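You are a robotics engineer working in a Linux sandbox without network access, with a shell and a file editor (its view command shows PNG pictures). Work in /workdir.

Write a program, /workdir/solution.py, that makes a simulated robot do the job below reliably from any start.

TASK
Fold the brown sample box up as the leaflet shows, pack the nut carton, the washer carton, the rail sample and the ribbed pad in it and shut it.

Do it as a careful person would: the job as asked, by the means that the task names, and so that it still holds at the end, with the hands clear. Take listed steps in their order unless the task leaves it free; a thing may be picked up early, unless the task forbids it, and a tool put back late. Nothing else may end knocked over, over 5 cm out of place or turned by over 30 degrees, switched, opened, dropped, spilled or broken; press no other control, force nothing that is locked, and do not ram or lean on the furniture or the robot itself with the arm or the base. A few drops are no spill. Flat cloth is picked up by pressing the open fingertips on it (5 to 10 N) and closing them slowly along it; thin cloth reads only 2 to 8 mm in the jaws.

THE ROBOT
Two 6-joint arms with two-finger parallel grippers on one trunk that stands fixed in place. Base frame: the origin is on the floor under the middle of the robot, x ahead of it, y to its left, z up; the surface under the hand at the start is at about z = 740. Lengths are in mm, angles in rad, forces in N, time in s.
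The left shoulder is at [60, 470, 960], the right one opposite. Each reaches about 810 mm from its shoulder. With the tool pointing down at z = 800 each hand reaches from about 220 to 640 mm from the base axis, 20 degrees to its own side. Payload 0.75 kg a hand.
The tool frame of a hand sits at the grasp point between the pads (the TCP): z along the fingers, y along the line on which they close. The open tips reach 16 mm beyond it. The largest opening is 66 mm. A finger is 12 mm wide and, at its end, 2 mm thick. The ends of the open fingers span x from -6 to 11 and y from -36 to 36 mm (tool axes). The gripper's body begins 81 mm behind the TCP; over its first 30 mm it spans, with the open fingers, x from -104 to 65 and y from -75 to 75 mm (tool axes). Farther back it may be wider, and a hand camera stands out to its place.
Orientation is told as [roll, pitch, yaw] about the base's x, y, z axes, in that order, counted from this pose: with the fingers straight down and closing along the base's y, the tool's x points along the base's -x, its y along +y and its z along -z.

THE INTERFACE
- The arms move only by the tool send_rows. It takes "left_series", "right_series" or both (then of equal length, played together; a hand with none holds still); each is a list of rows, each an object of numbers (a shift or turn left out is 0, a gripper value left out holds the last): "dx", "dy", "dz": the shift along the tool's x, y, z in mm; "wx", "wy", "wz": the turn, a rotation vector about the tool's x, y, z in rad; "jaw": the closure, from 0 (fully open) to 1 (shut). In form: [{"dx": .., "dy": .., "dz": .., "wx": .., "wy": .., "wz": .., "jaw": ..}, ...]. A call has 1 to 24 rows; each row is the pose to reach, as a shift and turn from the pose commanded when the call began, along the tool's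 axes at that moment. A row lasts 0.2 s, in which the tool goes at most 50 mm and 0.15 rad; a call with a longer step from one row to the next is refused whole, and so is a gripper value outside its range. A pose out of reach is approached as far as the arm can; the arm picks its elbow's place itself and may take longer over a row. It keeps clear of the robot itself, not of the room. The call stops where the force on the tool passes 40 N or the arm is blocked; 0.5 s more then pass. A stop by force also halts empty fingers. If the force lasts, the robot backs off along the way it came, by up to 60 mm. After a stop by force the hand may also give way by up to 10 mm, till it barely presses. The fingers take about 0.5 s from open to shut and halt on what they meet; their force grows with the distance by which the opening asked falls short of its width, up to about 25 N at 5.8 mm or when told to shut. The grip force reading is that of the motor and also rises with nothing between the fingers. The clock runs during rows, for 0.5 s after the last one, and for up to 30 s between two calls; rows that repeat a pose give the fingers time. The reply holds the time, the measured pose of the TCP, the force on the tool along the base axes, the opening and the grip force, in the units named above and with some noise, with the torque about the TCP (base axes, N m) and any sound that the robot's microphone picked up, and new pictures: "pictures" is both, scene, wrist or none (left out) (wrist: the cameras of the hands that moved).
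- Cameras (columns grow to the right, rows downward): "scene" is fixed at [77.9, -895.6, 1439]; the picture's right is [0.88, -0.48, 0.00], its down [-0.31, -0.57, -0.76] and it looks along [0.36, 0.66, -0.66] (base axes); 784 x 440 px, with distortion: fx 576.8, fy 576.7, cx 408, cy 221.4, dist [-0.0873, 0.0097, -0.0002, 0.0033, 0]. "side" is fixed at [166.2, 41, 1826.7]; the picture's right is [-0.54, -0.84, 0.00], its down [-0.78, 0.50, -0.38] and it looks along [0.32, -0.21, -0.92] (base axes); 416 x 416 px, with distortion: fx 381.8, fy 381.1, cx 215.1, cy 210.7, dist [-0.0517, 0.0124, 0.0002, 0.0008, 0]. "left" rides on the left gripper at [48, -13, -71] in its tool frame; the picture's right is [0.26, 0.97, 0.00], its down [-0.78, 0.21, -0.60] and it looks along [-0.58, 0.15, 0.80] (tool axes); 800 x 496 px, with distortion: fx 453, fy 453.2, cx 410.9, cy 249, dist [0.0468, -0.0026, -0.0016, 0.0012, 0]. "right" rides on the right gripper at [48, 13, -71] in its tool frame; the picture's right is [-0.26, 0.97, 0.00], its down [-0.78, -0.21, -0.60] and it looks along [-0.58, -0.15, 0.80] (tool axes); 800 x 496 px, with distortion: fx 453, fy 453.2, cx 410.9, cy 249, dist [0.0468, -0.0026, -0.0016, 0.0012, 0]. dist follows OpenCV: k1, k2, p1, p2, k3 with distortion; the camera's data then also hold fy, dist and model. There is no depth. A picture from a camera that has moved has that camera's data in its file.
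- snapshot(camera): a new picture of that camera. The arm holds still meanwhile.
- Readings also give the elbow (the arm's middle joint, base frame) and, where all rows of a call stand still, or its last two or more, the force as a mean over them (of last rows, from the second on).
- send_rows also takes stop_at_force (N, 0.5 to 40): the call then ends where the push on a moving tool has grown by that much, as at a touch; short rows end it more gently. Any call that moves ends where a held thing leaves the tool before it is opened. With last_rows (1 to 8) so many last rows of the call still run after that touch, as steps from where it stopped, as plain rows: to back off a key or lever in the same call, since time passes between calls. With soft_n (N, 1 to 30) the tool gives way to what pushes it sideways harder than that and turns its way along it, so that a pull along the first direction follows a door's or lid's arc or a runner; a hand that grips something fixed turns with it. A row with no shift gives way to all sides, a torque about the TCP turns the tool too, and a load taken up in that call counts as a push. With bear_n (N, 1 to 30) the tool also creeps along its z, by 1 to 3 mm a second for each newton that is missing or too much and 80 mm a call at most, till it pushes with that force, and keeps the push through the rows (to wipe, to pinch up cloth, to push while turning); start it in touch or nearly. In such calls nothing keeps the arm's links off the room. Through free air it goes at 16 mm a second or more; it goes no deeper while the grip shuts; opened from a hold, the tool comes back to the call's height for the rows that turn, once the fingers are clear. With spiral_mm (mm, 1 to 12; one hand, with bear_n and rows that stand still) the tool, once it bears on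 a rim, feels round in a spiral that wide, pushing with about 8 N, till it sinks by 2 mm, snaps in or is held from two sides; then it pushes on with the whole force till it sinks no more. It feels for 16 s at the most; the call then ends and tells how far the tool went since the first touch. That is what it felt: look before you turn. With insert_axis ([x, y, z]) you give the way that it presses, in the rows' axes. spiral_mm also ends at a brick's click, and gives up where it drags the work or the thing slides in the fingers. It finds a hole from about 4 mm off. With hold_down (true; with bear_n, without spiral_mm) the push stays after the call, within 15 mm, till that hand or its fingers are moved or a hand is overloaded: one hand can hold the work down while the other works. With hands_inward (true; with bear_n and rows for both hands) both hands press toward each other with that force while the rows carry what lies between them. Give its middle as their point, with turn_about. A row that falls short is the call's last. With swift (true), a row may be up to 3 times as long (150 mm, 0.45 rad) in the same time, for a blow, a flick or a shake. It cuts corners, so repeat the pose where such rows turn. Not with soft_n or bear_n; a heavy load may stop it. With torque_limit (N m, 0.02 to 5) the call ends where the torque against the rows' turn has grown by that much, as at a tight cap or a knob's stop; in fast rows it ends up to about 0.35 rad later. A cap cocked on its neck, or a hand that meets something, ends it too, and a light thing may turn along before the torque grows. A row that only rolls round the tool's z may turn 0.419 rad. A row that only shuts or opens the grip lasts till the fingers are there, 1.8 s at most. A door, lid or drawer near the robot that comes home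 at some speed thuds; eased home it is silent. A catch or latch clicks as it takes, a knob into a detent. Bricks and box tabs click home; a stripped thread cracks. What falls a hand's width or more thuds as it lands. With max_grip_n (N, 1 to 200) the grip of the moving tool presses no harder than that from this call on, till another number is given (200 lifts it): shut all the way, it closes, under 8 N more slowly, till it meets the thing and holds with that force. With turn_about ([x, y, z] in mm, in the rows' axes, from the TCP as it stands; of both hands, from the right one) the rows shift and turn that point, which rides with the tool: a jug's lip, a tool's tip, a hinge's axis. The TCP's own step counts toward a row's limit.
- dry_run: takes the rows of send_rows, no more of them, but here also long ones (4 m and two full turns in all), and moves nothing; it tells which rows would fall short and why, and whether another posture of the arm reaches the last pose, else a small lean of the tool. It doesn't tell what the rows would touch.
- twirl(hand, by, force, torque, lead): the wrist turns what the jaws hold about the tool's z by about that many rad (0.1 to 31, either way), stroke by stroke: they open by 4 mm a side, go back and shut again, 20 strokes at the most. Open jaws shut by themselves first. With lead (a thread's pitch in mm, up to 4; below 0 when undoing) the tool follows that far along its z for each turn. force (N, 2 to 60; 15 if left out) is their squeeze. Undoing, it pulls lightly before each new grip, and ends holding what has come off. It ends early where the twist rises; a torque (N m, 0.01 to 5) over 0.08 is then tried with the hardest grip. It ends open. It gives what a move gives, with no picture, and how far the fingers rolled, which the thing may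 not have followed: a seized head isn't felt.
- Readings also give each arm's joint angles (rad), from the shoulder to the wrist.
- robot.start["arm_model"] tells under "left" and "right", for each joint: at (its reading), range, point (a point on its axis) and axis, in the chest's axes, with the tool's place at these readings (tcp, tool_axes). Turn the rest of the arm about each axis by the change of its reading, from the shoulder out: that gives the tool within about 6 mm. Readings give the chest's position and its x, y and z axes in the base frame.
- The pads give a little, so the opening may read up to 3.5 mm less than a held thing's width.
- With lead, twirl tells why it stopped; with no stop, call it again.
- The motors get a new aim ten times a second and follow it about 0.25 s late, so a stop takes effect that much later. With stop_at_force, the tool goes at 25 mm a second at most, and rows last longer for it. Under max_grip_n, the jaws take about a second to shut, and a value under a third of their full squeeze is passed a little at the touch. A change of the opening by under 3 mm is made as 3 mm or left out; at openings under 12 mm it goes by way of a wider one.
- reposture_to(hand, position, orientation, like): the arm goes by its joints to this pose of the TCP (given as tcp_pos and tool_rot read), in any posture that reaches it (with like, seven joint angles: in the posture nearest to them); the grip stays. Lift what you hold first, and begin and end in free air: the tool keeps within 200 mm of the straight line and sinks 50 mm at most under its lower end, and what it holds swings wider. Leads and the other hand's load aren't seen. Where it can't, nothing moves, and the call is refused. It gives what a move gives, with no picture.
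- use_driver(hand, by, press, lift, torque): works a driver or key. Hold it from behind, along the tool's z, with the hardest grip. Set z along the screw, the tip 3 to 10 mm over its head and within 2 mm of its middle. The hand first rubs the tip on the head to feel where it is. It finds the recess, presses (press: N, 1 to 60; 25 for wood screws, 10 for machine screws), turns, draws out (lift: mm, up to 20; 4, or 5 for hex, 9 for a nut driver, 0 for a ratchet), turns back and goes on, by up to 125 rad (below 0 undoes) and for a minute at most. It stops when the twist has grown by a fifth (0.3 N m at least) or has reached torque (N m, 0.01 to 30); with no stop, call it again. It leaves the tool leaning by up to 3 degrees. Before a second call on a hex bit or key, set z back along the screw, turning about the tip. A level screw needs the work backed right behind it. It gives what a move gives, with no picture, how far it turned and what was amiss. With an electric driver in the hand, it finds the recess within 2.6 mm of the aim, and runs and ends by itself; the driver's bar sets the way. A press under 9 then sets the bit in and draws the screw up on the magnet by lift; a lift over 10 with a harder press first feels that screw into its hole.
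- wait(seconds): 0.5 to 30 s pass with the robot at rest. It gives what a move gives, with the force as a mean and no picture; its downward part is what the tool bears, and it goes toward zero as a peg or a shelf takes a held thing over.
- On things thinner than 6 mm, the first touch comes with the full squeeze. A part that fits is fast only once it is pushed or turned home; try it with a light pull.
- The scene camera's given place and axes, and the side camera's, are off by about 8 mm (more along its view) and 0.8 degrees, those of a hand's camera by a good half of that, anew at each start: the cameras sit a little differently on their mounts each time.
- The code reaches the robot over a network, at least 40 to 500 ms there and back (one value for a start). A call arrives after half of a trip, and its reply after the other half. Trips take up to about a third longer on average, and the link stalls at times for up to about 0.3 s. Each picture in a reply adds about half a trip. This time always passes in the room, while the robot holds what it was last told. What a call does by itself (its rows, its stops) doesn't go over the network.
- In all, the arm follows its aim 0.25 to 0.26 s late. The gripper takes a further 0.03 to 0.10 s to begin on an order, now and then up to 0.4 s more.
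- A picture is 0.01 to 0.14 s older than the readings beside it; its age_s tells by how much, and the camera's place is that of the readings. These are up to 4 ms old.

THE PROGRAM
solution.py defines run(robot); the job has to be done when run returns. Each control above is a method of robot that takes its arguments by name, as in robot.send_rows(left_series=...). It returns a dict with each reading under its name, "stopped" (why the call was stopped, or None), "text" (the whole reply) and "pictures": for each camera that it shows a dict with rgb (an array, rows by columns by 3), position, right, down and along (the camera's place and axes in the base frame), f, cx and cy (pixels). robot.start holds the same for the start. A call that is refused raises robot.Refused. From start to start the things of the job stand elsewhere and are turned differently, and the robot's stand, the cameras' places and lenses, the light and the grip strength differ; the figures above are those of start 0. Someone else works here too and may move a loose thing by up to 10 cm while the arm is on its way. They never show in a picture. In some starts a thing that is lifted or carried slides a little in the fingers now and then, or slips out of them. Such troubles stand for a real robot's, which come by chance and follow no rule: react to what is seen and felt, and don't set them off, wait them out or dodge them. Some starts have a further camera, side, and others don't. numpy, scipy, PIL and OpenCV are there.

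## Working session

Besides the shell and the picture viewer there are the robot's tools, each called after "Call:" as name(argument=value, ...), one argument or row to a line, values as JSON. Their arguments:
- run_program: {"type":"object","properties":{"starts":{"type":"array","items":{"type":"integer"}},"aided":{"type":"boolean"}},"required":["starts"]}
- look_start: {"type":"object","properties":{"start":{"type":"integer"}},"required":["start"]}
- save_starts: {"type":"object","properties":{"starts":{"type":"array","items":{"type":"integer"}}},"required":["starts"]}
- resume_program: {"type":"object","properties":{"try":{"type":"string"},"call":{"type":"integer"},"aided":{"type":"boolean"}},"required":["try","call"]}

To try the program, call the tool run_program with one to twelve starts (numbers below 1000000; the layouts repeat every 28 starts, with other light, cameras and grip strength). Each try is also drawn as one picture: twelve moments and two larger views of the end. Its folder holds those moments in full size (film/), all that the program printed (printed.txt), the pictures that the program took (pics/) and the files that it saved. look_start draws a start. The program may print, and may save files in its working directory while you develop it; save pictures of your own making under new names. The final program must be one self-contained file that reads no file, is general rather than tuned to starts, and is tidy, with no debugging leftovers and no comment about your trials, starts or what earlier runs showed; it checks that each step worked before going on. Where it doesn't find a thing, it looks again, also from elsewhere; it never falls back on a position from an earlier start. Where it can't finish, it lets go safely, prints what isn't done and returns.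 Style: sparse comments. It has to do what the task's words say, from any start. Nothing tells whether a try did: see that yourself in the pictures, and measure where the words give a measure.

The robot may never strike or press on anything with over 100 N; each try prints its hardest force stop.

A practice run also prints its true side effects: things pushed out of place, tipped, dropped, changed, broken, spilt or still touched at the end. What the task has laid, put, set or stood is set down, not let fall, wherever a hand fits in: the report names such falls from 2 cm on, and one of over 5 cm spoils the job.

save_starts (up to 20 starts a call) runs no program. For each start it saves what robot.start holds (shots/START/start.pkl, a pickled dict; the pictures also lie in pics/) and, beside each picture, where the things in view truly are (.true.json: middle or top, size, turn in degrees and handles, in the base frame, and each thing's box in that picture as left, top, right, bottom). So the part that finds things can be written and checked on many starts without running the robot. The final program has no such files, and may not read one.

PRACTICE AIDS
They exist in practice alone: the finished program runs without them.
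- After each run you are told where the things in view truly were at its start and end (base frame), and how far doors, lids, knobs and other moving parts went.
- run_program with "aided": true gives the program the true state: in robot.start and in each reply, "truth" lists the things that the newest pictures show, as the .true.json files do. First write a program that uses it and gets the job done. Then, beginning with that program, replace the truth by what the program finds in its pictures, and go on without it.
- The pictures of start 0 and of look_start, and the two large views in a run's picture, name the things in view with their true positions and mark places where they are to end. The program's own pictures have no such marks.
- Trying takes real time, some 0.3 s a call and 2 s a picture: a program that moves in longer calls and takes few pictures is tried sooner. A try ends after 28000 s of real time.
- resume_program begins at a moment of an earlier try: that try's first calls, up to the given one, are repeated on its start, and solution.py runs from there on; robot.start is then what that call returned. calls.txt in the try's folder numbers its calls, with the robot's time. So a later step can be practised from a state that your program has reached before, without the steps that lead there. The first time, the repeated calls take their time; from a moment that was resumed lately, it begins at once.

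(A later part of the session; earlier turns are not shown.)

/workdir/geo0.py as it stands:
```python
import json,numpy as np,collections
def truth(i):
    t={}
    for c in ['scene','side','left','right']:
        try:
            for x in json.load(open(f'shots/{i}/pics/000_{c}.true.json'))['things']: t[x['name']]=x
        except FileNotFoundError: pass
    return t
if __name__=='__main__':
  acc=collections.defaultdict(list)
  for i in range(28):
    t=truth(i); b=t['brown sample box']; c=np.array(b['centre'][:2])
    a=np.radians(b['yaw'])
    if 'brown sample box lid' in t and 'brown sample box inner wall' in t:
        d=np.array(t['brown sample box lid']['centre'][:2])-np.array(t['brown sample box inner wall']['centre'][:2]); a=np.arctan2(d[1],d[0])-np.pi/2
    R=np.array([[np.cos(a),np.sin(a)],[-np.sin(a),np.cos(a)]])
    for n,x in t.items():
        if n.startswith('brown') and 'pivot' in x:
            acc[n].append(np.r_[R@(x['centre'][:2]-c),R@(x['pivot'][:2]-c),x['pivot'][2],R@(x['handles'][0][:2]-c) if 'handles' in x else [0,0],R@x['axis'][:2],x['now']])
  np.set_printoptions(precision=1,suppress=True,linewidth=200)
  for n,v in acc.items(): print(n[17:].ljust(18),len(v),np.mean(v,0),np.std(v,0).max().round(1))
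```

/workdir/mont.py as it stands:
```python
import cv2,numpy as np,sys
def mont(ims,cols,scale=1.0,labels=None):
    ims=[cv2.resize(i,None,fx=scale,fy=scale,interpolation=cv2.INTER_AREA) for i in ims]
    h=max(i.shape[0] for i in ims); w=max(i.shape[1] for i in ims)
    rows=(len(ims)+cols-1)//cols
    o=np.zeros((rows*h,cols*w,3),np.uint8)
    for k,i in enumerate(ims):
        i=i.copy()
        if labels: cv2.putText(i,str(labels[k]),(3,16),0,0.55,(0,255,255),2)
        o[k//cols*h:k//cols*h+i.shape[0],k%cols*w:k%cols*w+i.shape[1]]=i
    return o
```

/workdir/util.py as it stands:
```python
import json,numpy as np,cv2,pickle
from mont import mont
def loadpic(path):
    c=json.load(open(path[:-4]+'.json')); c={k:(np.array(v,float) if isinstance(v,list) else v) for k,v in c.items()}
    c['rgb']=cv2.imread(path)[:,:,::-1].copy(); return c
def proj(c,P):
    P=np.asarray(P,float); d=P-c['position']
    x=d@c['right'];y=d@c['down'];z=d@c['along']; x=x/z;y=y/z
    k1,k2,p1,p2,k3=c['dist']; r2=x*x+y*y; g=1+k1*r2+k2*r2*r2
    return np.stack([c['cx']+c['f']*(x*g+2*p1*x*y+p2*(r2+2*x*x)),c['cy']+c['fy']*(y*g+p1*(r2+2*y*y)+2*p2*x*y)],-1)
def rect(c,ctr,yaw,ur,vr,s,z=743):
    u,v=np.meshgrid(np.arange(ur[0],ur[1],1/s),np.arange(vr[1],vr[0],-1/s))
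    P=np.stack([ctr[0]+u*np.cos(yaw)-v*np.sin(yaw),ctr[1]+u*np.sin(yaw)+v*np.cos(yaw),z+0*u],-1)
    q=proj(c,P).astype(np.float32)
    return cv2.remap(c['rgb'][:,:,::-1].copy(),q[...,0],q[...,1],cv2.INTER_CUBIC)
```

View /workdir/v/m.png

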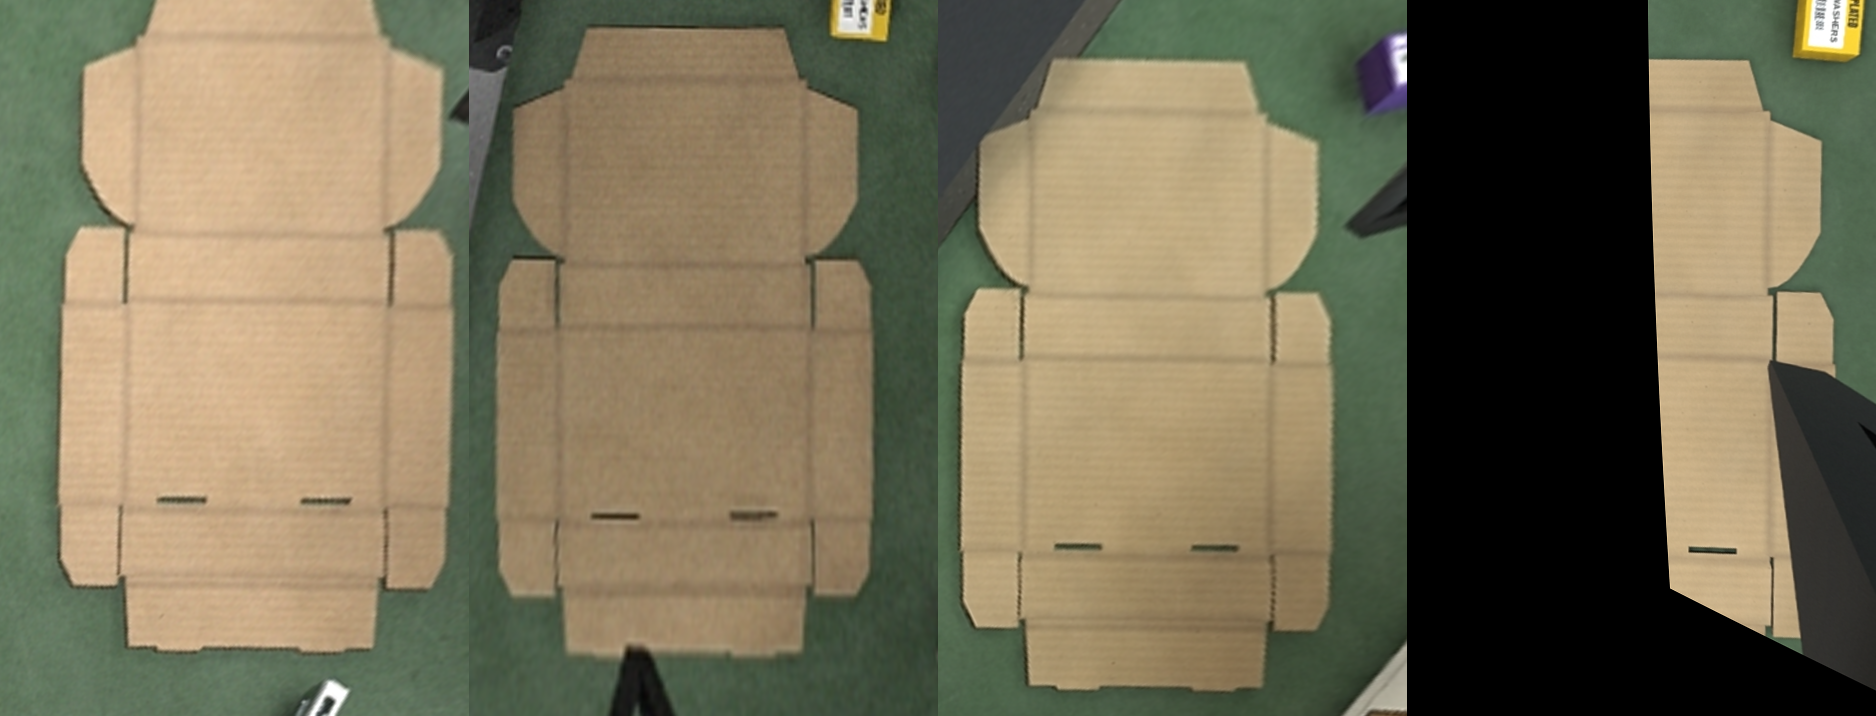

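```bash
cd /workdir; cat > fitout.py <<'E'
from util import *
from geo0 import truth
from scipy.spatial.transform import Rotation as Rot
from scipy.optimize import least_squares
from scipy.ndimage import map_coordinates
import glob
H=np.array([(75,307),(85,268),(92,267.6),(92.5,261),(130,246),(130,175),(118,150),(102,134),(92,129),
 (99,127),(132,127),(142,105),(142,73.3),(145,73.3),(145,-73.3),(142,-73.3),(142,-110),(132,-132),(99,-132),
 (92,-132),(92,-176),(69,-176),(69,-179),(37,-179),(37,-176),(0,-176)],float)
def segs(H):
    S=[(i,i+1) for i in range(len(H)-1) if i not in (8,18)]
    A=[];B=[]
    for s in (1,-1):
        m=np.array([s,1])
        for i,j in S: A.append(H[i]*m);B.append(H[j]*m)
        A.append(np.array([0,H[0,1]]));B.append(H[0]*m)
    n=len(A)//2
    return np.array(A),np.array(B),np.r_[np.ones(n),-np.ones(n)]
def boxpose(i):
    t=truth(i); ref={'left lid wing':(-110.3,199.2),'right lid wing':(110.3,199.2),'lid flap':(0,287.2),'lid':(0,196.1),'left back ear':(-120.4,100.1),'right back ear':(120.4,100.1),'left front ear':(-120.4,-102.5),'right front ear':(120.4,-102.5),'back wall':(0,100.7),'left side':(-120.6,0),'right side':(120.6,0),'wall top':(0,-128.1),'front wall':(0,-100.7),'inner wall':(0,-155)}
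    a=[(0,0)];b=[t['brown sample box']['centre'][:2]]
    for k,v in ref.items():
        if 'brown sample box '+k in t: a.append(v);b.append(t['brown sample box '+k]['centre'][:2])
    a=np.array(a)@[1,1j];b=np.array(b)@[1,1j]
    r=np.vdot(a-a.mean(),b-b.mean());r/=abs(r); c=b.mean()-r*a.mean()
    return np.array([c.real,c.imag,np.angle(r)])
def W(b,p,z=743):
    c,s=np.cos(b[2]),np.sin(b[2]); return np.stack([b[0]+c*p[...,0]-s*p[...,1],b[1]+s*p[...,0]+c*p[...,1],z+0*p[...,0]],-1)
def cam2(c,x):
    c=dict(c); R=Rot.from_rotvec(x[3:]).as_matrix()
    c['position']=c['position']+x[:3]
    for k in ('right','down','along'): c[k]=R@c[k]
    return c
def pts(H,step=5):
    A,B,sg=segs(H); I=[];T=[]
    for k in range(len(A)):
        L=np.linalg.norm(B[k]-A[k]); n=int(L/step)
        if L<6: continue
        for t in np.linspace(2.5/L,1-2.5/L,max(n,2)): I.append(k);T.append(t)
    return np.array(I),np.array(T)
I,T=pts(H)
def P(H):
    A,B,sg=segs(H); p=A[I]+(B[I]-A[I])*T[:,None]; d=(B-A)[I]; d/=np.linalg.norm(d,axis=1)[:,None]
    return p,np.stack([-d[:,1],d[:,0]],1)*sg[I][:,None]
def match(c,b,H,rng):
    p,n=P(H); q=proj(c,W(b,p)); q2=proj(c,W(b,p+np.stack([-n[:,1],n[:,0]],1))); qn=proj(c,W(b,p+n))-q
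    t=q2-q; t/=np.linalg.norm(t,axis=1)[:,None]; m=np.stack([-t[:,1],t[:,0]],1); m*=np.sign((m*qn).sum(1))[:,None]
    s=np.arange(-rng-5,rng+5.1,0.5); g=q[:,None]+m[:,None]*s[None,:,None]
    f=c['rgb'].astype(float); v=np.stack([map_coordinates(f[...,k],[g[...,1],g[...,0]],order=1,cval=np.nan) for k in range(3)],-1)
    rg=(v[...,0]-v[...,1])/(v.sum(-1)+1); r=v[...,0]
    gr=r[:,6:-14]-r[:,10:-10]; gr=r[:,8:-12]-r[:,12:-8]
    ok=(rg[:,:-20]>0.025)&(rg[:,20:]<-0.03)
    gr=np.where(ok,gr,0); gr=np.nan_to_num(gr); k=gr.argmax(1); good=(gr.max(1)>15)&((W(b,p)-c['position'])@c['along']>50)
    return good,q+m*s[10:-10][k][:,None],m
if __name__=='__main__':
  data=[]
  for i in range(28):
    b=boxpose(i)
    for h in ('left','right'):
        c=loadpic(f'shots/{i}/pics/000_{h}.png'); x=np.zeros(6)
        for rng in (45,30,20,10,5,4):
            g,q,m=match(cam2(c,x),b,H,rng)
            if g.sum()<30: break
            p=W(b,P(H)[0])[g]
            x=least_squares(lambda x:np.r_[((proj(cam2(c,x),p)-q[g])*m[g]).sum(1),x[:3]/10,x[3:]/0.1],x,loss='cauchy',f_scale=rng/4,x_scale=[1,1,1,.003,.003,.003]).x
        if g.sum()>=90: data.append([i,h,c,b,x])
  for it in range(4):
    M=[match(cam2(c,x),b,H,5) for i,h,c,b,x in data]
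    def f(h):
        p=P(h.reshape(-1,2))[0]
        return np.concatenate([((proj(cam2(d[2],d[4]),W(d[3],p[g]))-q[g])*m[g]).sum(1) for d,(g,q,m) in zip(data,M)]+[(h-H.ravel())*0.3])
    H=least_squares(f,H.ravel(),loss='soft_l1').x.reshape(-1,2)
    H[:,0]*=144.9/H[13:15,0].mean(); 
    for d,(g,q,m) in zip(data,M):
        p=W(d[3],P(H)[0])[g]
        r=least_squares(lambda x:np.r_[((proj(cam2(d[2],x),p)-q[g])*m[g]).sum(1),x[:3]/10,x[3:]/0.1],d[4],loss='cauchy',x_scale=[1,1,1,.003,.003,.003]); d[4]=r.x; d[5:]=[g.sum(),np.median(abs(r.fun))]
  np.set_printoptions(precision=1,suppress=True,linewidth=200)
  print(H.round(1).tolist())
  for i,h,c,b,x,n,e in data:
    s=pickle.load(open(f'shots/{i}/start.pkl','rb')); t=np.array(s[h+'_tcp_pos'])
    tt=c['position']+x[:3]+Rot.from_rotvec(x[3:]).apply(t-c['position'])
    print(i,h,n,round(e,2),'cam',x[:3],np.degrees(x[3:]),'tcp err',tt-t)
E
time python3 fitout.py
```

```text
Traceback (most recent call last):
  File "/workdir/fitout.py", line 68, in <module>
    M=[match(cam2(c,x),b,H,5) for i,h,c,b,x in data]
                                  ^^^^^^^^^
ValueError: too many values to unpack (expected 5)

real	0m3.834s
user	0m4.141s
sys	0m0.169s
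```

```bash
cd /workdir; sed -i 's/for i,h,c,b,x in data\]/for i,h,c,b,x,*_ in data]/' fitout.py; time python3 fitout.py
```

```text
[[75.2, 306.9], [86.9, 267.8], [92.4, 267.6], [92.6, 260.6], [131.6, 245.2], [131.7, 174.1], [117.4, 148.2], [104.6, 135.0], [91.9, 130.5], [99.4, 128.4], [132.4, 128.8], [142.4, 108.7], [142.5, 73.3], [144.4, 73.0], [145.4, -73.4], [143.4, -73.3], [143.4, -111.8], [133.3, -131.8], [99.7, -131.9], [94.1, -132.0], [91.3, -176.1], [69.5, -176.2], [69.5, -179.1], [37.3, -179.0], [37.2, -176.0], [-0.0, -175.9]]
0 left 97 0.05 cam [ 1.1 -7.4 -7.8] [ 2.  -3.4  1.6] tcp err [ 4.8 -3.6 -4.3]
0 right 97 0.03 cam [-3.9 -4.3  3.2] [ 1.   2.3 -0.9] tcp err [-7.  -3.8  1.1]
1 left 91 0.04 cam [4.3 4.3 4.3] [0.3 1.5 0.9] tcp err [2.2 5.5 3.1]
1 right 124 0.05 cam [ 6.3  0.3 10.7] [ 0.1  3.7 -3.4] tcp err [ 0.9 -2.3  7.7]
4 right 98 0.02 cam [-1.  -2.7  2.2] [-2.  -0.8  6. ] tcp err [1.3 0.  3.3]
6 left 128 0.07 cam [ 1.3 -9.7 -5.1] [-2.5  0.4  3.1] tcp err [  0.2 -10.2  -6. ]
7 right 97 0.07 cam [-9.6  3.9 -7. ] [ 1.4 -1.5  1. ] tcp err [-7.5  6.5 -6. ]
9 left 96 0.05 cam [2.7 3.6 5.7] [-2.1  2.6  0.7] tcp err [-0.7  1.5  3.2]
10 left 99 0.07 cam [-4.  -6.  -1.1] [-0.7 -0.9 -0.9] tcp err [-2.6 -7.7 -0.5]
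11 left 142 0.05 cam [ 0.6  0.8 -6.8] [-0.8 -0.6 -2.4] tcp err [ 1.8 -2.2 -6.5]
12 left 119 0.02 cam [ 1.2 -1.7  2. ] [-2.   0.6 -0.1] tcp err [ 0.5 -4.2  1.1]
13 left 144 0.04 cam [ 3.8  5.1 -2. ] [ 0.8  0.3 -3.9] tcp err [ 4.3  2.9 -2.1]
17 left 103 0.31 cam [-7.5 -6.4  7.6] [-2.7  1.9 -1.9] tcp err [ -9.5 -11.3   5.6]
18 left 167 0.07 cam [-3.8  0.2  5.2] [-3.8  1.1  0.1] tcp err [-5.2 -4.5  3.6]
23 right 92 0.04 cam [-6.6  6.5 -7. ] [-0.5 -3.   0.1] tcp err [-3.   6.  -4.2]
24 left 154 0.04 cam [ 4.3  2.4 -0.6] [1.  0.8 0.1] tcp err [ 3.3  3.8 -1. ]
25 left 193 0.07 cam [-1.3 -6.4 -1. ] [ 0.6 -3.2  1.2] tcp err [ 2.2 -4.7  1.9]
26 left 105 0.11 cam [ 6.9  7.2 -1. ] [-2.3  2.4  2. ] tcp err [ 3.5  5.9 -3.4]
27 left 109 0.03 cam [  8.3   1.5 -12.4] [ 2.7 -1.9 -3.9] tcp err [ 11.5   1.3 -10.2]
real	0m4.458s
user	0m5.690s
sys	0m0.108s
```

```bash
cd /workdir; cat > lib0.py <<'E'
import numpy as np, pickle
from scipy.spatial.transform import Rotation as Rot
R0=np.diag([-1.,1,-1])
KEYS=('dx','dy','dz','wx','wy','wz','jaw')
SG={'left':-1,'right':1}
def rv(w): return Rot.from_rotvec(w).as_matrix()
def lg(R): return Rot.from_matrix(R).as_rotvec()
def Rz(a): return rv([0,0,a])
def Ry(a): return rv([0,a,0])
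def Rx(a): return rv([a,0,0])
def pose(r,h): return np.array(r[h+'_tcp_pos'],float), Rot.from_euler('xyz',r[h+'_tool_rot']).as_matrix()@R0
def tool(yaw,lean=0,toward=0):
    "yaw of the hand, then fingers leaned by lean toward the azimuth `toward` (degrees)"
    y,l,t=np.radians([yaw,lean,toward]); return rv(l*np.array([np.sin(t),-np.cos(t),0]))@Rz(y)@R0
def fk(h,q):
    s=SG[h]; A=Rz(s*q[0])@Ry(q[1]); sh=np.array([60,-470*s,960.]); e=sh+A@[59.6,0,300]
    B=A@Ry(q[2]); w=e+B@[0,0,300]; R=B@Rz(s*q[3])@Ry(q[4])@Rz(s*q[5])
    return w+200*R[:,2],R,e,w
def ik(h,p,R):
    s=SG[h]; w=p-200*R[:,2]-[60,-470*s,960]; r=np.hypot(w[0],w[1]); d=np.linalg.norm(w); L=np.hypot(59.6,300); b=np.arctan2(59.6,300)
    c=(d*d-L*L-9e4)/(600*L)
    if c>1: return None
    g=np.arccos(c); q1=np.arctan2(r,w[2])-np.arctan2(300*np.sin(g),L+300*c)-b; q2=g+b; y=np.arctan2(w[1],w[0])
    M=(Rz(y)@Ry(q1+q2)).T@R
    return np.array([s*y,q1,q2,s*np.arctan2(M[1,2],M[0,2]),np.arccos(M[2,2]),s*np.arctan2(M[2,1],-M[2,0])])
class Bot:
    def __init__(s,robot):
        s.robot=robot; s.r=robot.start; s.C={h:list(pose(s.r,h)) for h in SG}; s.jaw={h:0. for h in SG}; s.log=[]
    def rec(s,r,tag=''):
        s.r=r; d={k:v for k,v in r.items() if k!='pictures'}; d['pictures']={c:{k:v for k,v in p.items() if k!='rgb'} for c,p in r.get('pictures',{}).items()}
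        d['C']={h:[s.C[h][0].copy(),s.C[h][1].copy()] for h in SG}; d['tag']=tag; s.log.append(d)
        for l in r['text'].split('\n'):
            if not any(l.startswith(k+':') for k in r) and 'joints allow' not in l: print('   !',l[:300])
        if r.get('stopped'): print('   STOP',r['stopped'])
    def save(s): pickle.dump(s.log,open('log.pkl','wb'))
    def move(s,step=30,turn=0.12,tag='',hold=0,**kw):
        paths={h:kw.pop(h) for h in SG if h in kw}; seq={}
        for h,ws in paths.items():
            p0,Ra=s.C[h]; j=s.jaw[h]; out=[]
            for w in ws:
                p=np.array(w[0],float) if w[0] is not None else p0; R=w[1] if len(w)>1 and w[1] is not None else Ra; j=w[2] if len(w)>2 else j
                a=lg(Ra.T@R); n=max(int(np.ceil(max(np.linalg.norm(p-p0)/step,np.linalg.norm(a)/turn))),1)
                out+=[(p0+(p-p0)*k/n,Ra@rv(a*k/n),j) for k in range(1,n+1)]; p0,Ra=p,R
            seq[h]=out
        n=max(map(len,seq.values()))+hold
        for h in seq: seq[h]+=[seq[h][-1]]*(n-len(seq[h]))
        pic=kw.pop('pictures','none')
        for a in range(0,n,24):
            args={}
            for h in seq:
                p0,Ra=s.C[h]; args[h+'_series']=[dict(zip(KEYS,map(float,[*(Ra.T@(p-p0)),*lg(Ra.T@R),j]))) for p,R,j in seq[h][a:a+24]]
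                p,R,s.jaw[h]=seq[h][a:a+24][-1]; s.C[h]=[p,R]
            r=s.robot.send_rows(**args,**kw,pictures=pic if a+24>=n else 'none'); s.rec(r,tag)
            if r['stopped']: break
        for h in seq:
            p,R=pose(r,h); print(f"{tag} t={r['time_s']} {h} cmd {s.C[h][0].round(1)} lag {(p-s.C[h][0]).round(1)} rot {np.degrees(lg(R@s.C[h][1].T)).round(1)} F {r[h+'_ft_force']} w {r[h+'_gripper_width']}")
        return r
E
cat > exp.py <<'E'
def run(robot):
    b=Bot(robot); b.rec(robot.start)
    try:
        rng=np.random.default_rng(1)
        for h in ('right','left'):
            s=SG[h]; o='left' if s>0 else 'right'
            b.move(**{o:[([300,330*s,1000],tool(-20*s))]})
            k=0
            while k<16:
                p=np.array([rng.uniform(250,480),-s*rng.uniform(-60,200)+20,rng.uniform(790,930)])
                az=np.degrees(np.arctan2(p[1]+470*s,p[0]-60))
                R=tool(az+rng.uniform(-70,70),rng.uniform(0,30),az+rng.uniform(-60,60))
                q=ik(h,p,R)
                if q is None or q[2]<0.7: continue
                v=R@[-0.58,0,0.8]; hit=p+R@[48,0,-71]; hit=hit+v*(740-hit[2])/v[2]
                if abs(hit[0]-395)>110 or not -150<hit[1]<230: continue
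                b.move(**{h:[(p,R,0. if k<14 else (k-13)/2)]},pictures='wrist',tag=f'cal{k}',hold=1); k+=1
            b.move(**{h:[([300,-330*s,1000],tool(20*s),0.)]})
        b.move(left=[([380,60,900],tool(-90,30,-90))],right=[([380,-90,880],tool(90,30,90))],pictures='both',tag='see')
        b.move(left=[([380,60,900],tool(0,30,-90))],right=[([380,-110,880],tool(90,40,90))],pictures='both',tag='see')
    finally: b.save()
E
cat lib0.py exp.py > solution.py; python3 -c "
from lib0 import *
s=pickle.load(open('shots/3/start.pkl','rb'))
for h in SG:
    q=np.delete(s['arm_model'][h]['at'],2); p,R,_,_=fk(h,q); print(p,s[h+'_tcp_pos'],lg(R.T@pose(s,h)[1]),ik(h,p,R)-q)
print(tool(0,30,0)[:,2])
"
```

```text
[ 322.39889343  144.00828665 1063.73750865] [322.5, 143.9, 1063.9] [ 0.00061159 -0.00159199  0.00065199] [ 1.11022302e-16  4.99600361e-16 -1.11022302e-15 -1.12757026e-17
  6.66133815e-16  1.11022302e-16]
[ 361.55437806 -207.82070276 1005.72638196] [361.7, -207.7, 1006.1] [-0.0008274  -0.00079108  0.000927  ] [ 1.11022302e-16 -2.77555756e-17 -2.22044605e-16 -1.91090633e-17
  4.44089210e-16  0.00000000e+00]
[ 0.5        0.        -0.8660254]
```

Call:
run_program(
  starts=[22,24],
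)

```text
start 22: the program ran to its end; ended at 111 s after 38 calls; force stops 0; side effects: none; picture: runs/004_start22/film.png
truly, at the start (base frame, mm): brown sample box middle [391.0, -27.0, 741.0], turned -1.0 degrees; nut carton middle [401.0, 390.0, 749.0], turned -74.0 degrees; brown sample box inside top [391.0, -25.0, 743.0], turned -1.0 degrees; washer carton middle [616.0, 335.0, 749.0], turned 121.0 degrees; rail sample middle [299.0, -327.0, 750.0], turned -104.0 degrees; ribbed pad middle [593.0, -235.0, 749.0], turned -45.0 degrees; brown sample box lid middle [393.0, 169.0, 741.0], turned to 0.0 degrees (shut 90.0, open 0.0); brown sample box back wall middle [392.0, 74.0, 741.0], turned to -0.0 degrees (shut 90.0, open 0.0); brown sample box left lid wing middle [283.0, 174.0, 741.0], turned to 0.0 degrees (shut 90.0, open 0.0); brown sample box lid flap middle [394.0, 260.0, 741.0], turned to 0.0 degrees (shut 90.0, open 0.0); brown sample box right lid wing middle [503.0, 171.0, 741.0], turned to 0.0 degrees (shut 90.0, open 0.0); brown sample box left back ear middle [272.0, 75.0, 741.0], turned to 0.0 degrees (shut 90.0, open 0.0); brown sample box right back ear middle [512.0, 72.0, 741.0], turned to 0.0 degrees (shut 90.0, open 0.0); brown sample box left front ear middle [269.0, -128.0, 741.0], turned to -0.0 degrees (shut 90.0, open 0.0); brown sample box wall top middle [389.0, -155.0, 741.0], turned to -0.0 degrees (shut 90.0, open 0.0); brown sample box front wall middle [389.0, -128.0, 741.0], turned to -0.0 degrees (shut 90.0, open 0.0)
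truly, at the end (base frame, mm): brown sample box middle [391.0, -27.0, 741.0], turned -1.0 degrees; nut carton middle [401.0, 390.0, 749.0], turned -74.0 degrees; brown sample box inside top [391.0, -25.0, 743.0], turned -1.0 degrees; washer carton middle [616.0, 335.0, 749.0], turned 121.0 degrees; rail sample middle [299.0, -327.0, 750.0], turned -104.0 degrees; ribbed pad middle [593.0, -235.0, 749.0], turned -45.0 degrees; brown sample box front wall middle [389.0, -128.0, 741.0], turned to -0.0 degrees (shut 90.0, open 0.0); brown sample box wall top middle [389.0, -155.0, 741.0], turned to -0.0 degrees (shut 90.0, open 0.0); brown sample box inner wall middle [389.0, -182.0, 741.0], turned to 0.0 degrees (shut 90.0, open 0.0); brown sample box back wall middle [392.0, 74.0, 741.0], turned to -0.0 degrees (shut 90.0, open 0.0); brown sample box left front ear middle [269.0, -128.0, 741.0], turned to -0.0 degrees (shut 90.0, open 0.0); brown sample box right front ear middle [510.0, -131.0, 741.0], turned to -0.0 degrees (shut 90.0, open 0.0); brown sample box lid middle [393.0, 169.0, 741.0], turned to 0.0 degrees (shut 90.0, open 0.0); brown sample box left back ear middle [272.0, 75.0, 741.0], turned to 0.0 degrees (shut 90.0, open 0.0); brown sample box left side middle [270.0, -26.0, 741.0], turned to 0.0 degrees (shut 90.0, open 0.0); brown sample box right side middle [511.0, -29.0, 741.0], turned to 0.0 degrees (shut 90.0, open 0.0)
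truly, parts that move: brown sample box lid turns from 90 (shut) to 0 (open) degrees: 0 at the start, 0 to 0 on the way, 0 at the end; brown sample box back wall turns from 90 (shut) to 0 (open) degrees: -0 at the start, -0 to -0 on the way, -0 at the end; brown sample box left lid wing turns from 90 (shut) to 0 (open) degrees: 0 at the start, 0 to 0 on the way, 0 at the end; brown sample box lid flap turns from 90 (shut) to 0 (open) degrees: 0 at the start, 0 to 0 on the way, 0 at the end; brown sample box right lid wing turns from 90 (shut) to 0 (open) degrees: 0 at the start, 0 to 0 on the way, 0 at the end; brown sample box left back ear turns from 90 (shut) to 0 (open) degrees: 0 at the start, 0 to 0 on the way, 0 at the end; brown sample box right back ear turns from 90 (shut) to 0 (open) degrees: 0 at the start, 0 to 0 on the way, 0 at the end; brown sample box left front ear turns from 90 (shut) to 0 (open) degrees: -0 at the start, -0 to -0 on the way, -0 at the end
.4] w 0.0
 t=50.5 right cmd [ 300. -330. 1000.] lag [-1.3  0.5 -3.9] rot [0.  0.6 0.3] F [1.9, 1.2, -4.3] w 65.9
 t=51.6 right cmd [ 300. -330. 1000.] lag [-1.6  0.4 -3.6] rot [0.1 0.6 0.3] F [2.4, 1.5, -3.5] w 65.9
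cal0 t=55.3 left cmd [260.6   5.5 816.9] lag [1.3 1.5 1.3] rot [-0.  -0.1  0.2] F [-3.3, 11.2, 1.9] w 65.9
cal1 t=57.1 left cmd [277.2  53.7 803.1] lag [ 1.   1.1 -7. ] rot [ 0.7 -0.1  0.1] F [5.8, -12.1, -4.4] w 65.9
cal2 t=59.4 left cmd [316.3 -14.6 893.7] lag [0.5 2.2 1.3] rot [ 0.4 -0.4 -0.4] F [-8.1, 10.7, -1.8] w 65.9
cal3 t=61.8 left cmd [348.8 138.2 811.9] lag [-0.9  0.9 -5.3] rot [0.8 0.6 0.3] F [7.9, -9.7, -4.1] w 65.9
cal4 t=64.8 left cmd [299.8  67.8 854.9] lag [ -1.1   6.  -10.4] rot [ 1.5  0.6 -0.1] F [0.5, -0.1, -5.7] w 65.9
cal5 t=67.3 left cmd [440.  -23.9 803. ] lag [-1.7  1.5  1.8] rot [ 0.4  0.3 -0.2] F [-9.0, 11.6, 2.2] w 65.9
cal6 t=69.9 left cmd [280.4  60.5 837.5] lag [ 0.8  1.  -5.5] rot [0.6 0.1 0.2] F [7.0, -9.3, -4.7] w 65.9
cal7 t=73.8 left cmd [463.2 121.8 806.3] lag [-1.5  0.6  2.6] rot [-0.2 -0.2  0.2] F [-9.9, 8.1, 1.7] w 65.9
cal8 t=77.8 left cmd [395.3 120.3 794.5] lag [-0.4  1.6 -0.3] rot [0.1 0.1 0.2] F [-4.1, 5.7, 0.5] w 65.9
cal9 t=82.2 left cmd [404.2 140.1 812.9] lag [-0.8 -0.4  2.4] rot [-0.2 -0.3  0.2] F [-7.7, 7.0, 1.5] w 65.9
cal10 t=86.7 left cmd [398.5 206.2 838.9] lag [-1.2 -1.3 -4.3] rot [ 0.4  0.8 -0.5] F [9.5, -7.5, -3.1] w 65.9
cal11 t=89.5 left cmd [313.7 103.1 868. ] lag [ 0.1  0.3 -5.5] rot [0.5 0.4 0.4] F [6.2, -7.9, -3.0] w 65.9
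cal12 t=92.3 left cmd [472.3  79.1 907.2] lag [-1.3  0.2  2. ] rot [ 0.  -0.1  0. ] F [-10.5, 11.1, -1.9] w 65.9
cal13 t=94.7 left cmd [312.5 109.9 902.8] lag [ 0.1  0.1 -4.6] rot [ 0.8  0.  -0. ] F [6.3, -10.2, -1.3] w 65.9
cal14 t=97.0 left cmd [295.3  23.3 859.2] lag [0.6 3.1 1. ] rot [ 0.7 -0.1 -0. ] F [-4.4, 9.4, 2.4] w 33.0
cal15 t=100.2 left cmd [299.  162.4 828.9] lag [ 0.8 -1.3 -2.3] rot [ 0.2  0.3 -0.3] F [5.1, -6.9, -4.6] w 0.0
 t=102.8 left cmd [ 300.  330. 1000.] lag [-1.6 -0.5 -4.9] rot [-0.2  0.7  0.3] F [-0.1, 0.2, -6.0] w 65.9
see t=105.8 left cmd [380.  60. 900.] lag [-1.2  3.2  1.1] rot [ 0.5 -0.  -0. ] F [-7.3, 5.9, 1.2] w 65.9
see t=105.8 right cmd [380. -90. 880.] lag [-2.7 -2.3  1.4] rot [-0.3  0.1 -0.3] F [-5.7, -7.0, 1.6] w 65.9
see t=110.0 left cmd [380.  60. 900.] lag [0.1 0.5 2.1] rot [-0.1 -0.4 -0.3] F [-2.5, 0.4, -0.1] w 65.9
see t=110.0 right cmd [ 380. -110.  880.] lag [-0.3  1.1 -5.1] rot [-0.5  0.8  0.2] F [9.1, 6.0, -4.0] w 65.9

start 24: the program ran to its end; ended at 105 s after 38 calls; force stops 0; side effects: none; picture: runs/004_start24/film.png
truly, at the start (base frame, mm): brown sample box middle [402.0, -45.0, 741.0], turned -8.0 degrees; nut carton middle [432.0, 356.0, 749.0], turned 172.0 degrees; brown sample box inside top [402.0, -43.0, 743.0], turned -8.0 degrees; washer carton middle [293.0, 285.0, 749.0], turned -59.0 degrees; rail sample middle [441.0, -330.0, 750.0], turned -111.0 degrees; ribbed pad middle [659.0, -319.0, 749.0], turned 154.0 degrees; brown sample box left front ear middle [268.0, -130.0, 741.0], turned to -0.0 degrees (shut 90.0, open 0.0); brown sample box front wall middle [388.0, -145.0, 741.0], turned to -0.0 degrees (shut 90.0, open 0.0); brown sample box wall top middle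 [384.0, -172.0, 741.0], turned to -0.0 degrees (shut 90.0, open 0.0); brown sample box inner wall middle [381.0, -198.0, 741.0], turned to 0.0 degrees (shut 90.0, open 0.0); brown sample box left side middle [282.0, -28.0, 741.0], turned to 0.0 degrees (shut 90.0, open 0.0); brown sample box left back ear middle [296.0, 71.0, 741.0], turned to 0.0 degrees (shut 90.0, open 0.0); brown sample box right front ear middle [507.0, -162.0, 741.0], turned to -0.0 degrees (shut 90.0, open 0.0); brown sample box left lid wing middle [319.0, 168.0, 741.0], turned to 0.0 degrees (shut 90.0, open 0.0); brown sample box right side middle [521.0, -61.0, 741.0], turned to 0.0 degrees (shut 90.0, open 0.0); brown sample box back wall middle [415.0, 55.0, 741.0], turned to -0.0 degrees (shut 90.0, open 0.0)
truly, at the end (base frame, mm): brown sample box middle [402.0, -45.0, 741.0], turned -8.0 degrees; nut carton middle [432.0, 356.0, 749.0], turned 172.0 degrees; brown sample box inside top [402.0, -43.0, 743.0], turned -8.0 degrees; washer carton middle [293.0, 285.0, 749.0], turned -59.0 degrees; rail sample middle [441.0, -330.0, 750.0], turned -111.0 degrees; ribbed pad middle [659.0, -319.0, 749.0], turned 154.0 degrees; brown sample box front wall middle [388.0, -145.0, 741.0], turned to -0.0 degrees (shut 90.0, open 0.0); brown sample box wall top middle [384.0, -172.0, 741.0], turned to -0.0 degrees (shut 90.0, open 0.0); brown sample box inner wall middle [381.0, -198.0, 741.0], turned to 0.0 degrees (shut 90.0, open 0.0); brown sample box back wall middle [415.0, 55.0, 741.0], turned to -0.0 degrees (shut 90.0, open 0.0); brown sample box left front ear middle [268.0, -130.0, 741.0], turned to -0.0 degrees (shut 90.0, open 0.0); brown sample box left side middle [282.0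, -28.0, 741.0], turned to 0.0 degrees (shut 90.0, open 0.0); brown sample box left back ear middle [296.0, 71.0, 741.0], turned to 0.0 degrees (shut 90.0, open 0.0); brown sample box lid middle [428.0, 150.0, 741.0], turned to 0.0 degrees (shut 90.0, open 0.0); brown sample box right front ear middle [507.0, -162.0, 741.0], turned to -0.0 degrees (shut 90.0, open 0.0); brown sample box right side middle [521.0, -61.0, 741.0], turned to 0.0 degrees (shut 90.0, open 0.0)
truly, parts that move: brown sample box left front ear turns from 90 (shut) to 0 (open) degrees: -0 at the start, -0 to -0 on the way, -0 at the end; brown sample box front wall turns from 90 (shut) to 0 (open) degrees: -0 at the start, -0 to -0 on the way, -0 at the end; brown sample box wall top turns from 90 (shut) to 0 (open) degrees: -0 at the start, -0 to -0 on the way, -0 at the end; brown sample box inner wall turns from 90 (shut) to 0 (open) degrees: 0 at the start, 0 to 0 on the way, 0 at the end; brown sample box left side turns from 90 (shut) to 0 (open) degrees: 0 at the start, 0 to 0 on the way, 0 at the end; brown sample box left back ear turns from 90 (shut) to 0 (open) degrees: 0 at the start, 0 to 0 on the way, 0 at the end; brown sample box right front ear turns from 90 (shut) to 0 (open) degrees: -0 at the start, -0 to -0 on the way, -0 at the end; brown sample box left lid wing turns from 90 (shut) to 0 (open) degrees: 0 at the start, 0 to 0 on the way, 0 at the end
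F [0.9, 1.2, 2.3] w 0.0
 t=47.9 right cmd [ 300. -330. 1000.] lag [-1.1 -0.3 -5.4] rot [0.  0.7 0.3] F [0.4, 0.6, -5.9] w 66.0
 t=48.9 right cmd [ 300. -330. 1000.] lag [-1.5 -0.2 -5. ] rot [0.  0.7 0.3] F [1.1, 1.8, -5.1] w 66.0
cal0 t=52.5 left cmd [260.6   5.5 816.9] lag [1.1 1.2 3.6] rot [-0.3 -0.3  0.2] F [-3.5, 9.4, 1.3] w 66.0
cal1 t=54.1 left cmd [277.2  53.7 803.1] lag [-0.1  1.4 -6.6] rot [1.1 0.1 0. ] F [6.0, -10.4, -5.1] w 66.0
cal2 t=56.2 left cmd [316.3 -14.6 893.7] lag [-2.   0.7  2.4] rot [-0.  -0.5 -0.5] F [-7.1, 10.3, -0.2] w 66.0
cal3 t=58.5 left cmd [348.8 138.2 811.9] lag [-1.2 -0.5 -5.8] rot [0.4 0.8 0.2] F [7.4, -6.5, -4.6] w 66.0
cal4 t=61.4 left cmd [299.8  67.8 854.9] lag [-0.8  4.1 -9.7] rot [ 1.3  0.9 -0.1] F [1.8, -2.3, -6.0] w 66.0
cal5 t=63.7 left cmd [440.  -23.9 803. ] lag [-2.1 -0.9  3.3] rot [-0.2  0.1 -0.4] F [-9.4, 10.3, 2.1] w 66.0
cal6 t=66.2 left cmd [280.4  60.5 837.5] lag [ 0.9  0.3 -7.4] rot [0.7 0.6 0.4] F [5.4, -8.9, -5.7] w 66.0
cal7 t=69.9 left cmd [463.2 121.8 806.3] lag [-2.  -1.1  2.6] rot [-0.4  0.2 -0.1] F [-9.9, 6.4, 1.9] w 66.0
cal8 t=73.8 left cmd [395.3 120.3 794.5] lag [-0.2  1.3 -0.9] rot [0.1 0.2 0.1] F [-2.5, 5.7, 0.4] w 66.0
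cal9 t=78.0 left cmd [404.2 140.1 812.9] lag [-1.4 -1.7  2.9] rot [-0.4  0.1  0. ] F [-6.8, 6.2, 1.2] w 66.0
cal10 t=82.3 left cmd [398.5 206.2 838.9] lag [-1.7 -1.7 -5.7] rot [ 0.2  0.6 -0.5] F [9.0, -7.0, -3.7] w 66.0
cal11 t=85.0 left cmd [313.7 103.1 868. ] lag [-0.4  0.8 -5.7] rot [0.5 0.6 0.4] F [5.6, -7.7, -4.1] w 66.0
cal12 t=87.7 left cmd [472.3  79.1 907.2] lag [-2.4 -0.7  2.1] rot [-0.3  0.   0. ] F [-10.2, 10.1, -0.2] w 66.0
cal13 t=90.0 left cmd [312.5 109.9 902.8] lag [ 0.1 -0.1 -5.4] rot [0.4 0.6 0.1] F [6.0, -10.3, -3.0] w 66.0
cal14 t=92.1 left cmd [295.3  23.3 859.2] lag [0.1 2.2 2.3] rot [ 0.  -0.1 -0.3] F [-5.1, 8.5, 1.7] w 33.0
cal15 t=95.2 left cmd [299.  162.4 828.9] lag [-0.9 -1.  -3.4] rot [ 0.2  0.4 -0.7] F [6.3, -7.1, -4.8] w 0.0
 t=97.7 left cmd [ 300.  330. 1000.] lag [-1.5 -0.7 -5.9] rot [-0.4  1.   0.3] F [0.8, -1.7, -4.6] w 66.0
see t=100.6 left cmd [380.  60. 900.] lag [-0.4  2.8  2.4] rot [0.1 0.1 0. ] F [-7.0, 7.2, 1.1] w 66.0
see t=100.6 right cmd [380. -90. 880.] lag [-1.2 -3.1  0.5] rot [-0.1  0.2 -0.2] F [-5.7, -6.1, 1.8] w 66.0
see t=104.5 left cmd [380.  60. 900.] lag [0.3 0.  3. ] rot [-0.3 -0.2 -0.4] F [0.6, 1.0, 1.8] w 66.0
see t=104.5 right cmd [ 380. -110.  880.] lag [-0.4  0.9 -5.7] rot [-0.5  0.8  0.2] F [9.0, 5.6, -3.3] w 66.0
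```

```bash
cd /workdir; ls runs/004_start22 runs/004_start22/pics | grep -v json | tr '\n' ' '; python3 -c "
from mont import *
import glob
f=sorted(glob.glob('runs/004_start22/pics/*.png'))
f=[x for x in f if 'left' in x or 'right' in x]
g=f[-4:]+[x for x in f if 'right' in x][15:17]
cv2.imwrite('v/m.png',mont([cv2.imread(x)[::-1,::-1] for x in g],2,1,[x[-13:] for x in g]))"
```

```text
runs/004_start22: calls.txt film film.png log.pkl pics printed.txt solution.py  runs/004_start22/pics: 000_left.png 000_right.png 000_scene.png 000_side.png 002_right.png 004_right.png 005_right.png 007_right.png 008_right.png 010_right.png 011_right.png 013_right.png 014_right.png 015_right.png 017_right.png 018_right.png 019_right.png 021_right.png 022_right.png 024_right.png 028_left.png 029_left.png 031_left.png 032_left.png 033_left.png 035_left.png 036_left.png 038_left.png 039_left.png 041_left.png 042_left.png 044_left.png 045_left.png 047_left.png 048_left.png 049_left.png 052_left.png 052_right.png 052_scene.png 053_left.png 053_right.png 053_scene.png 
```

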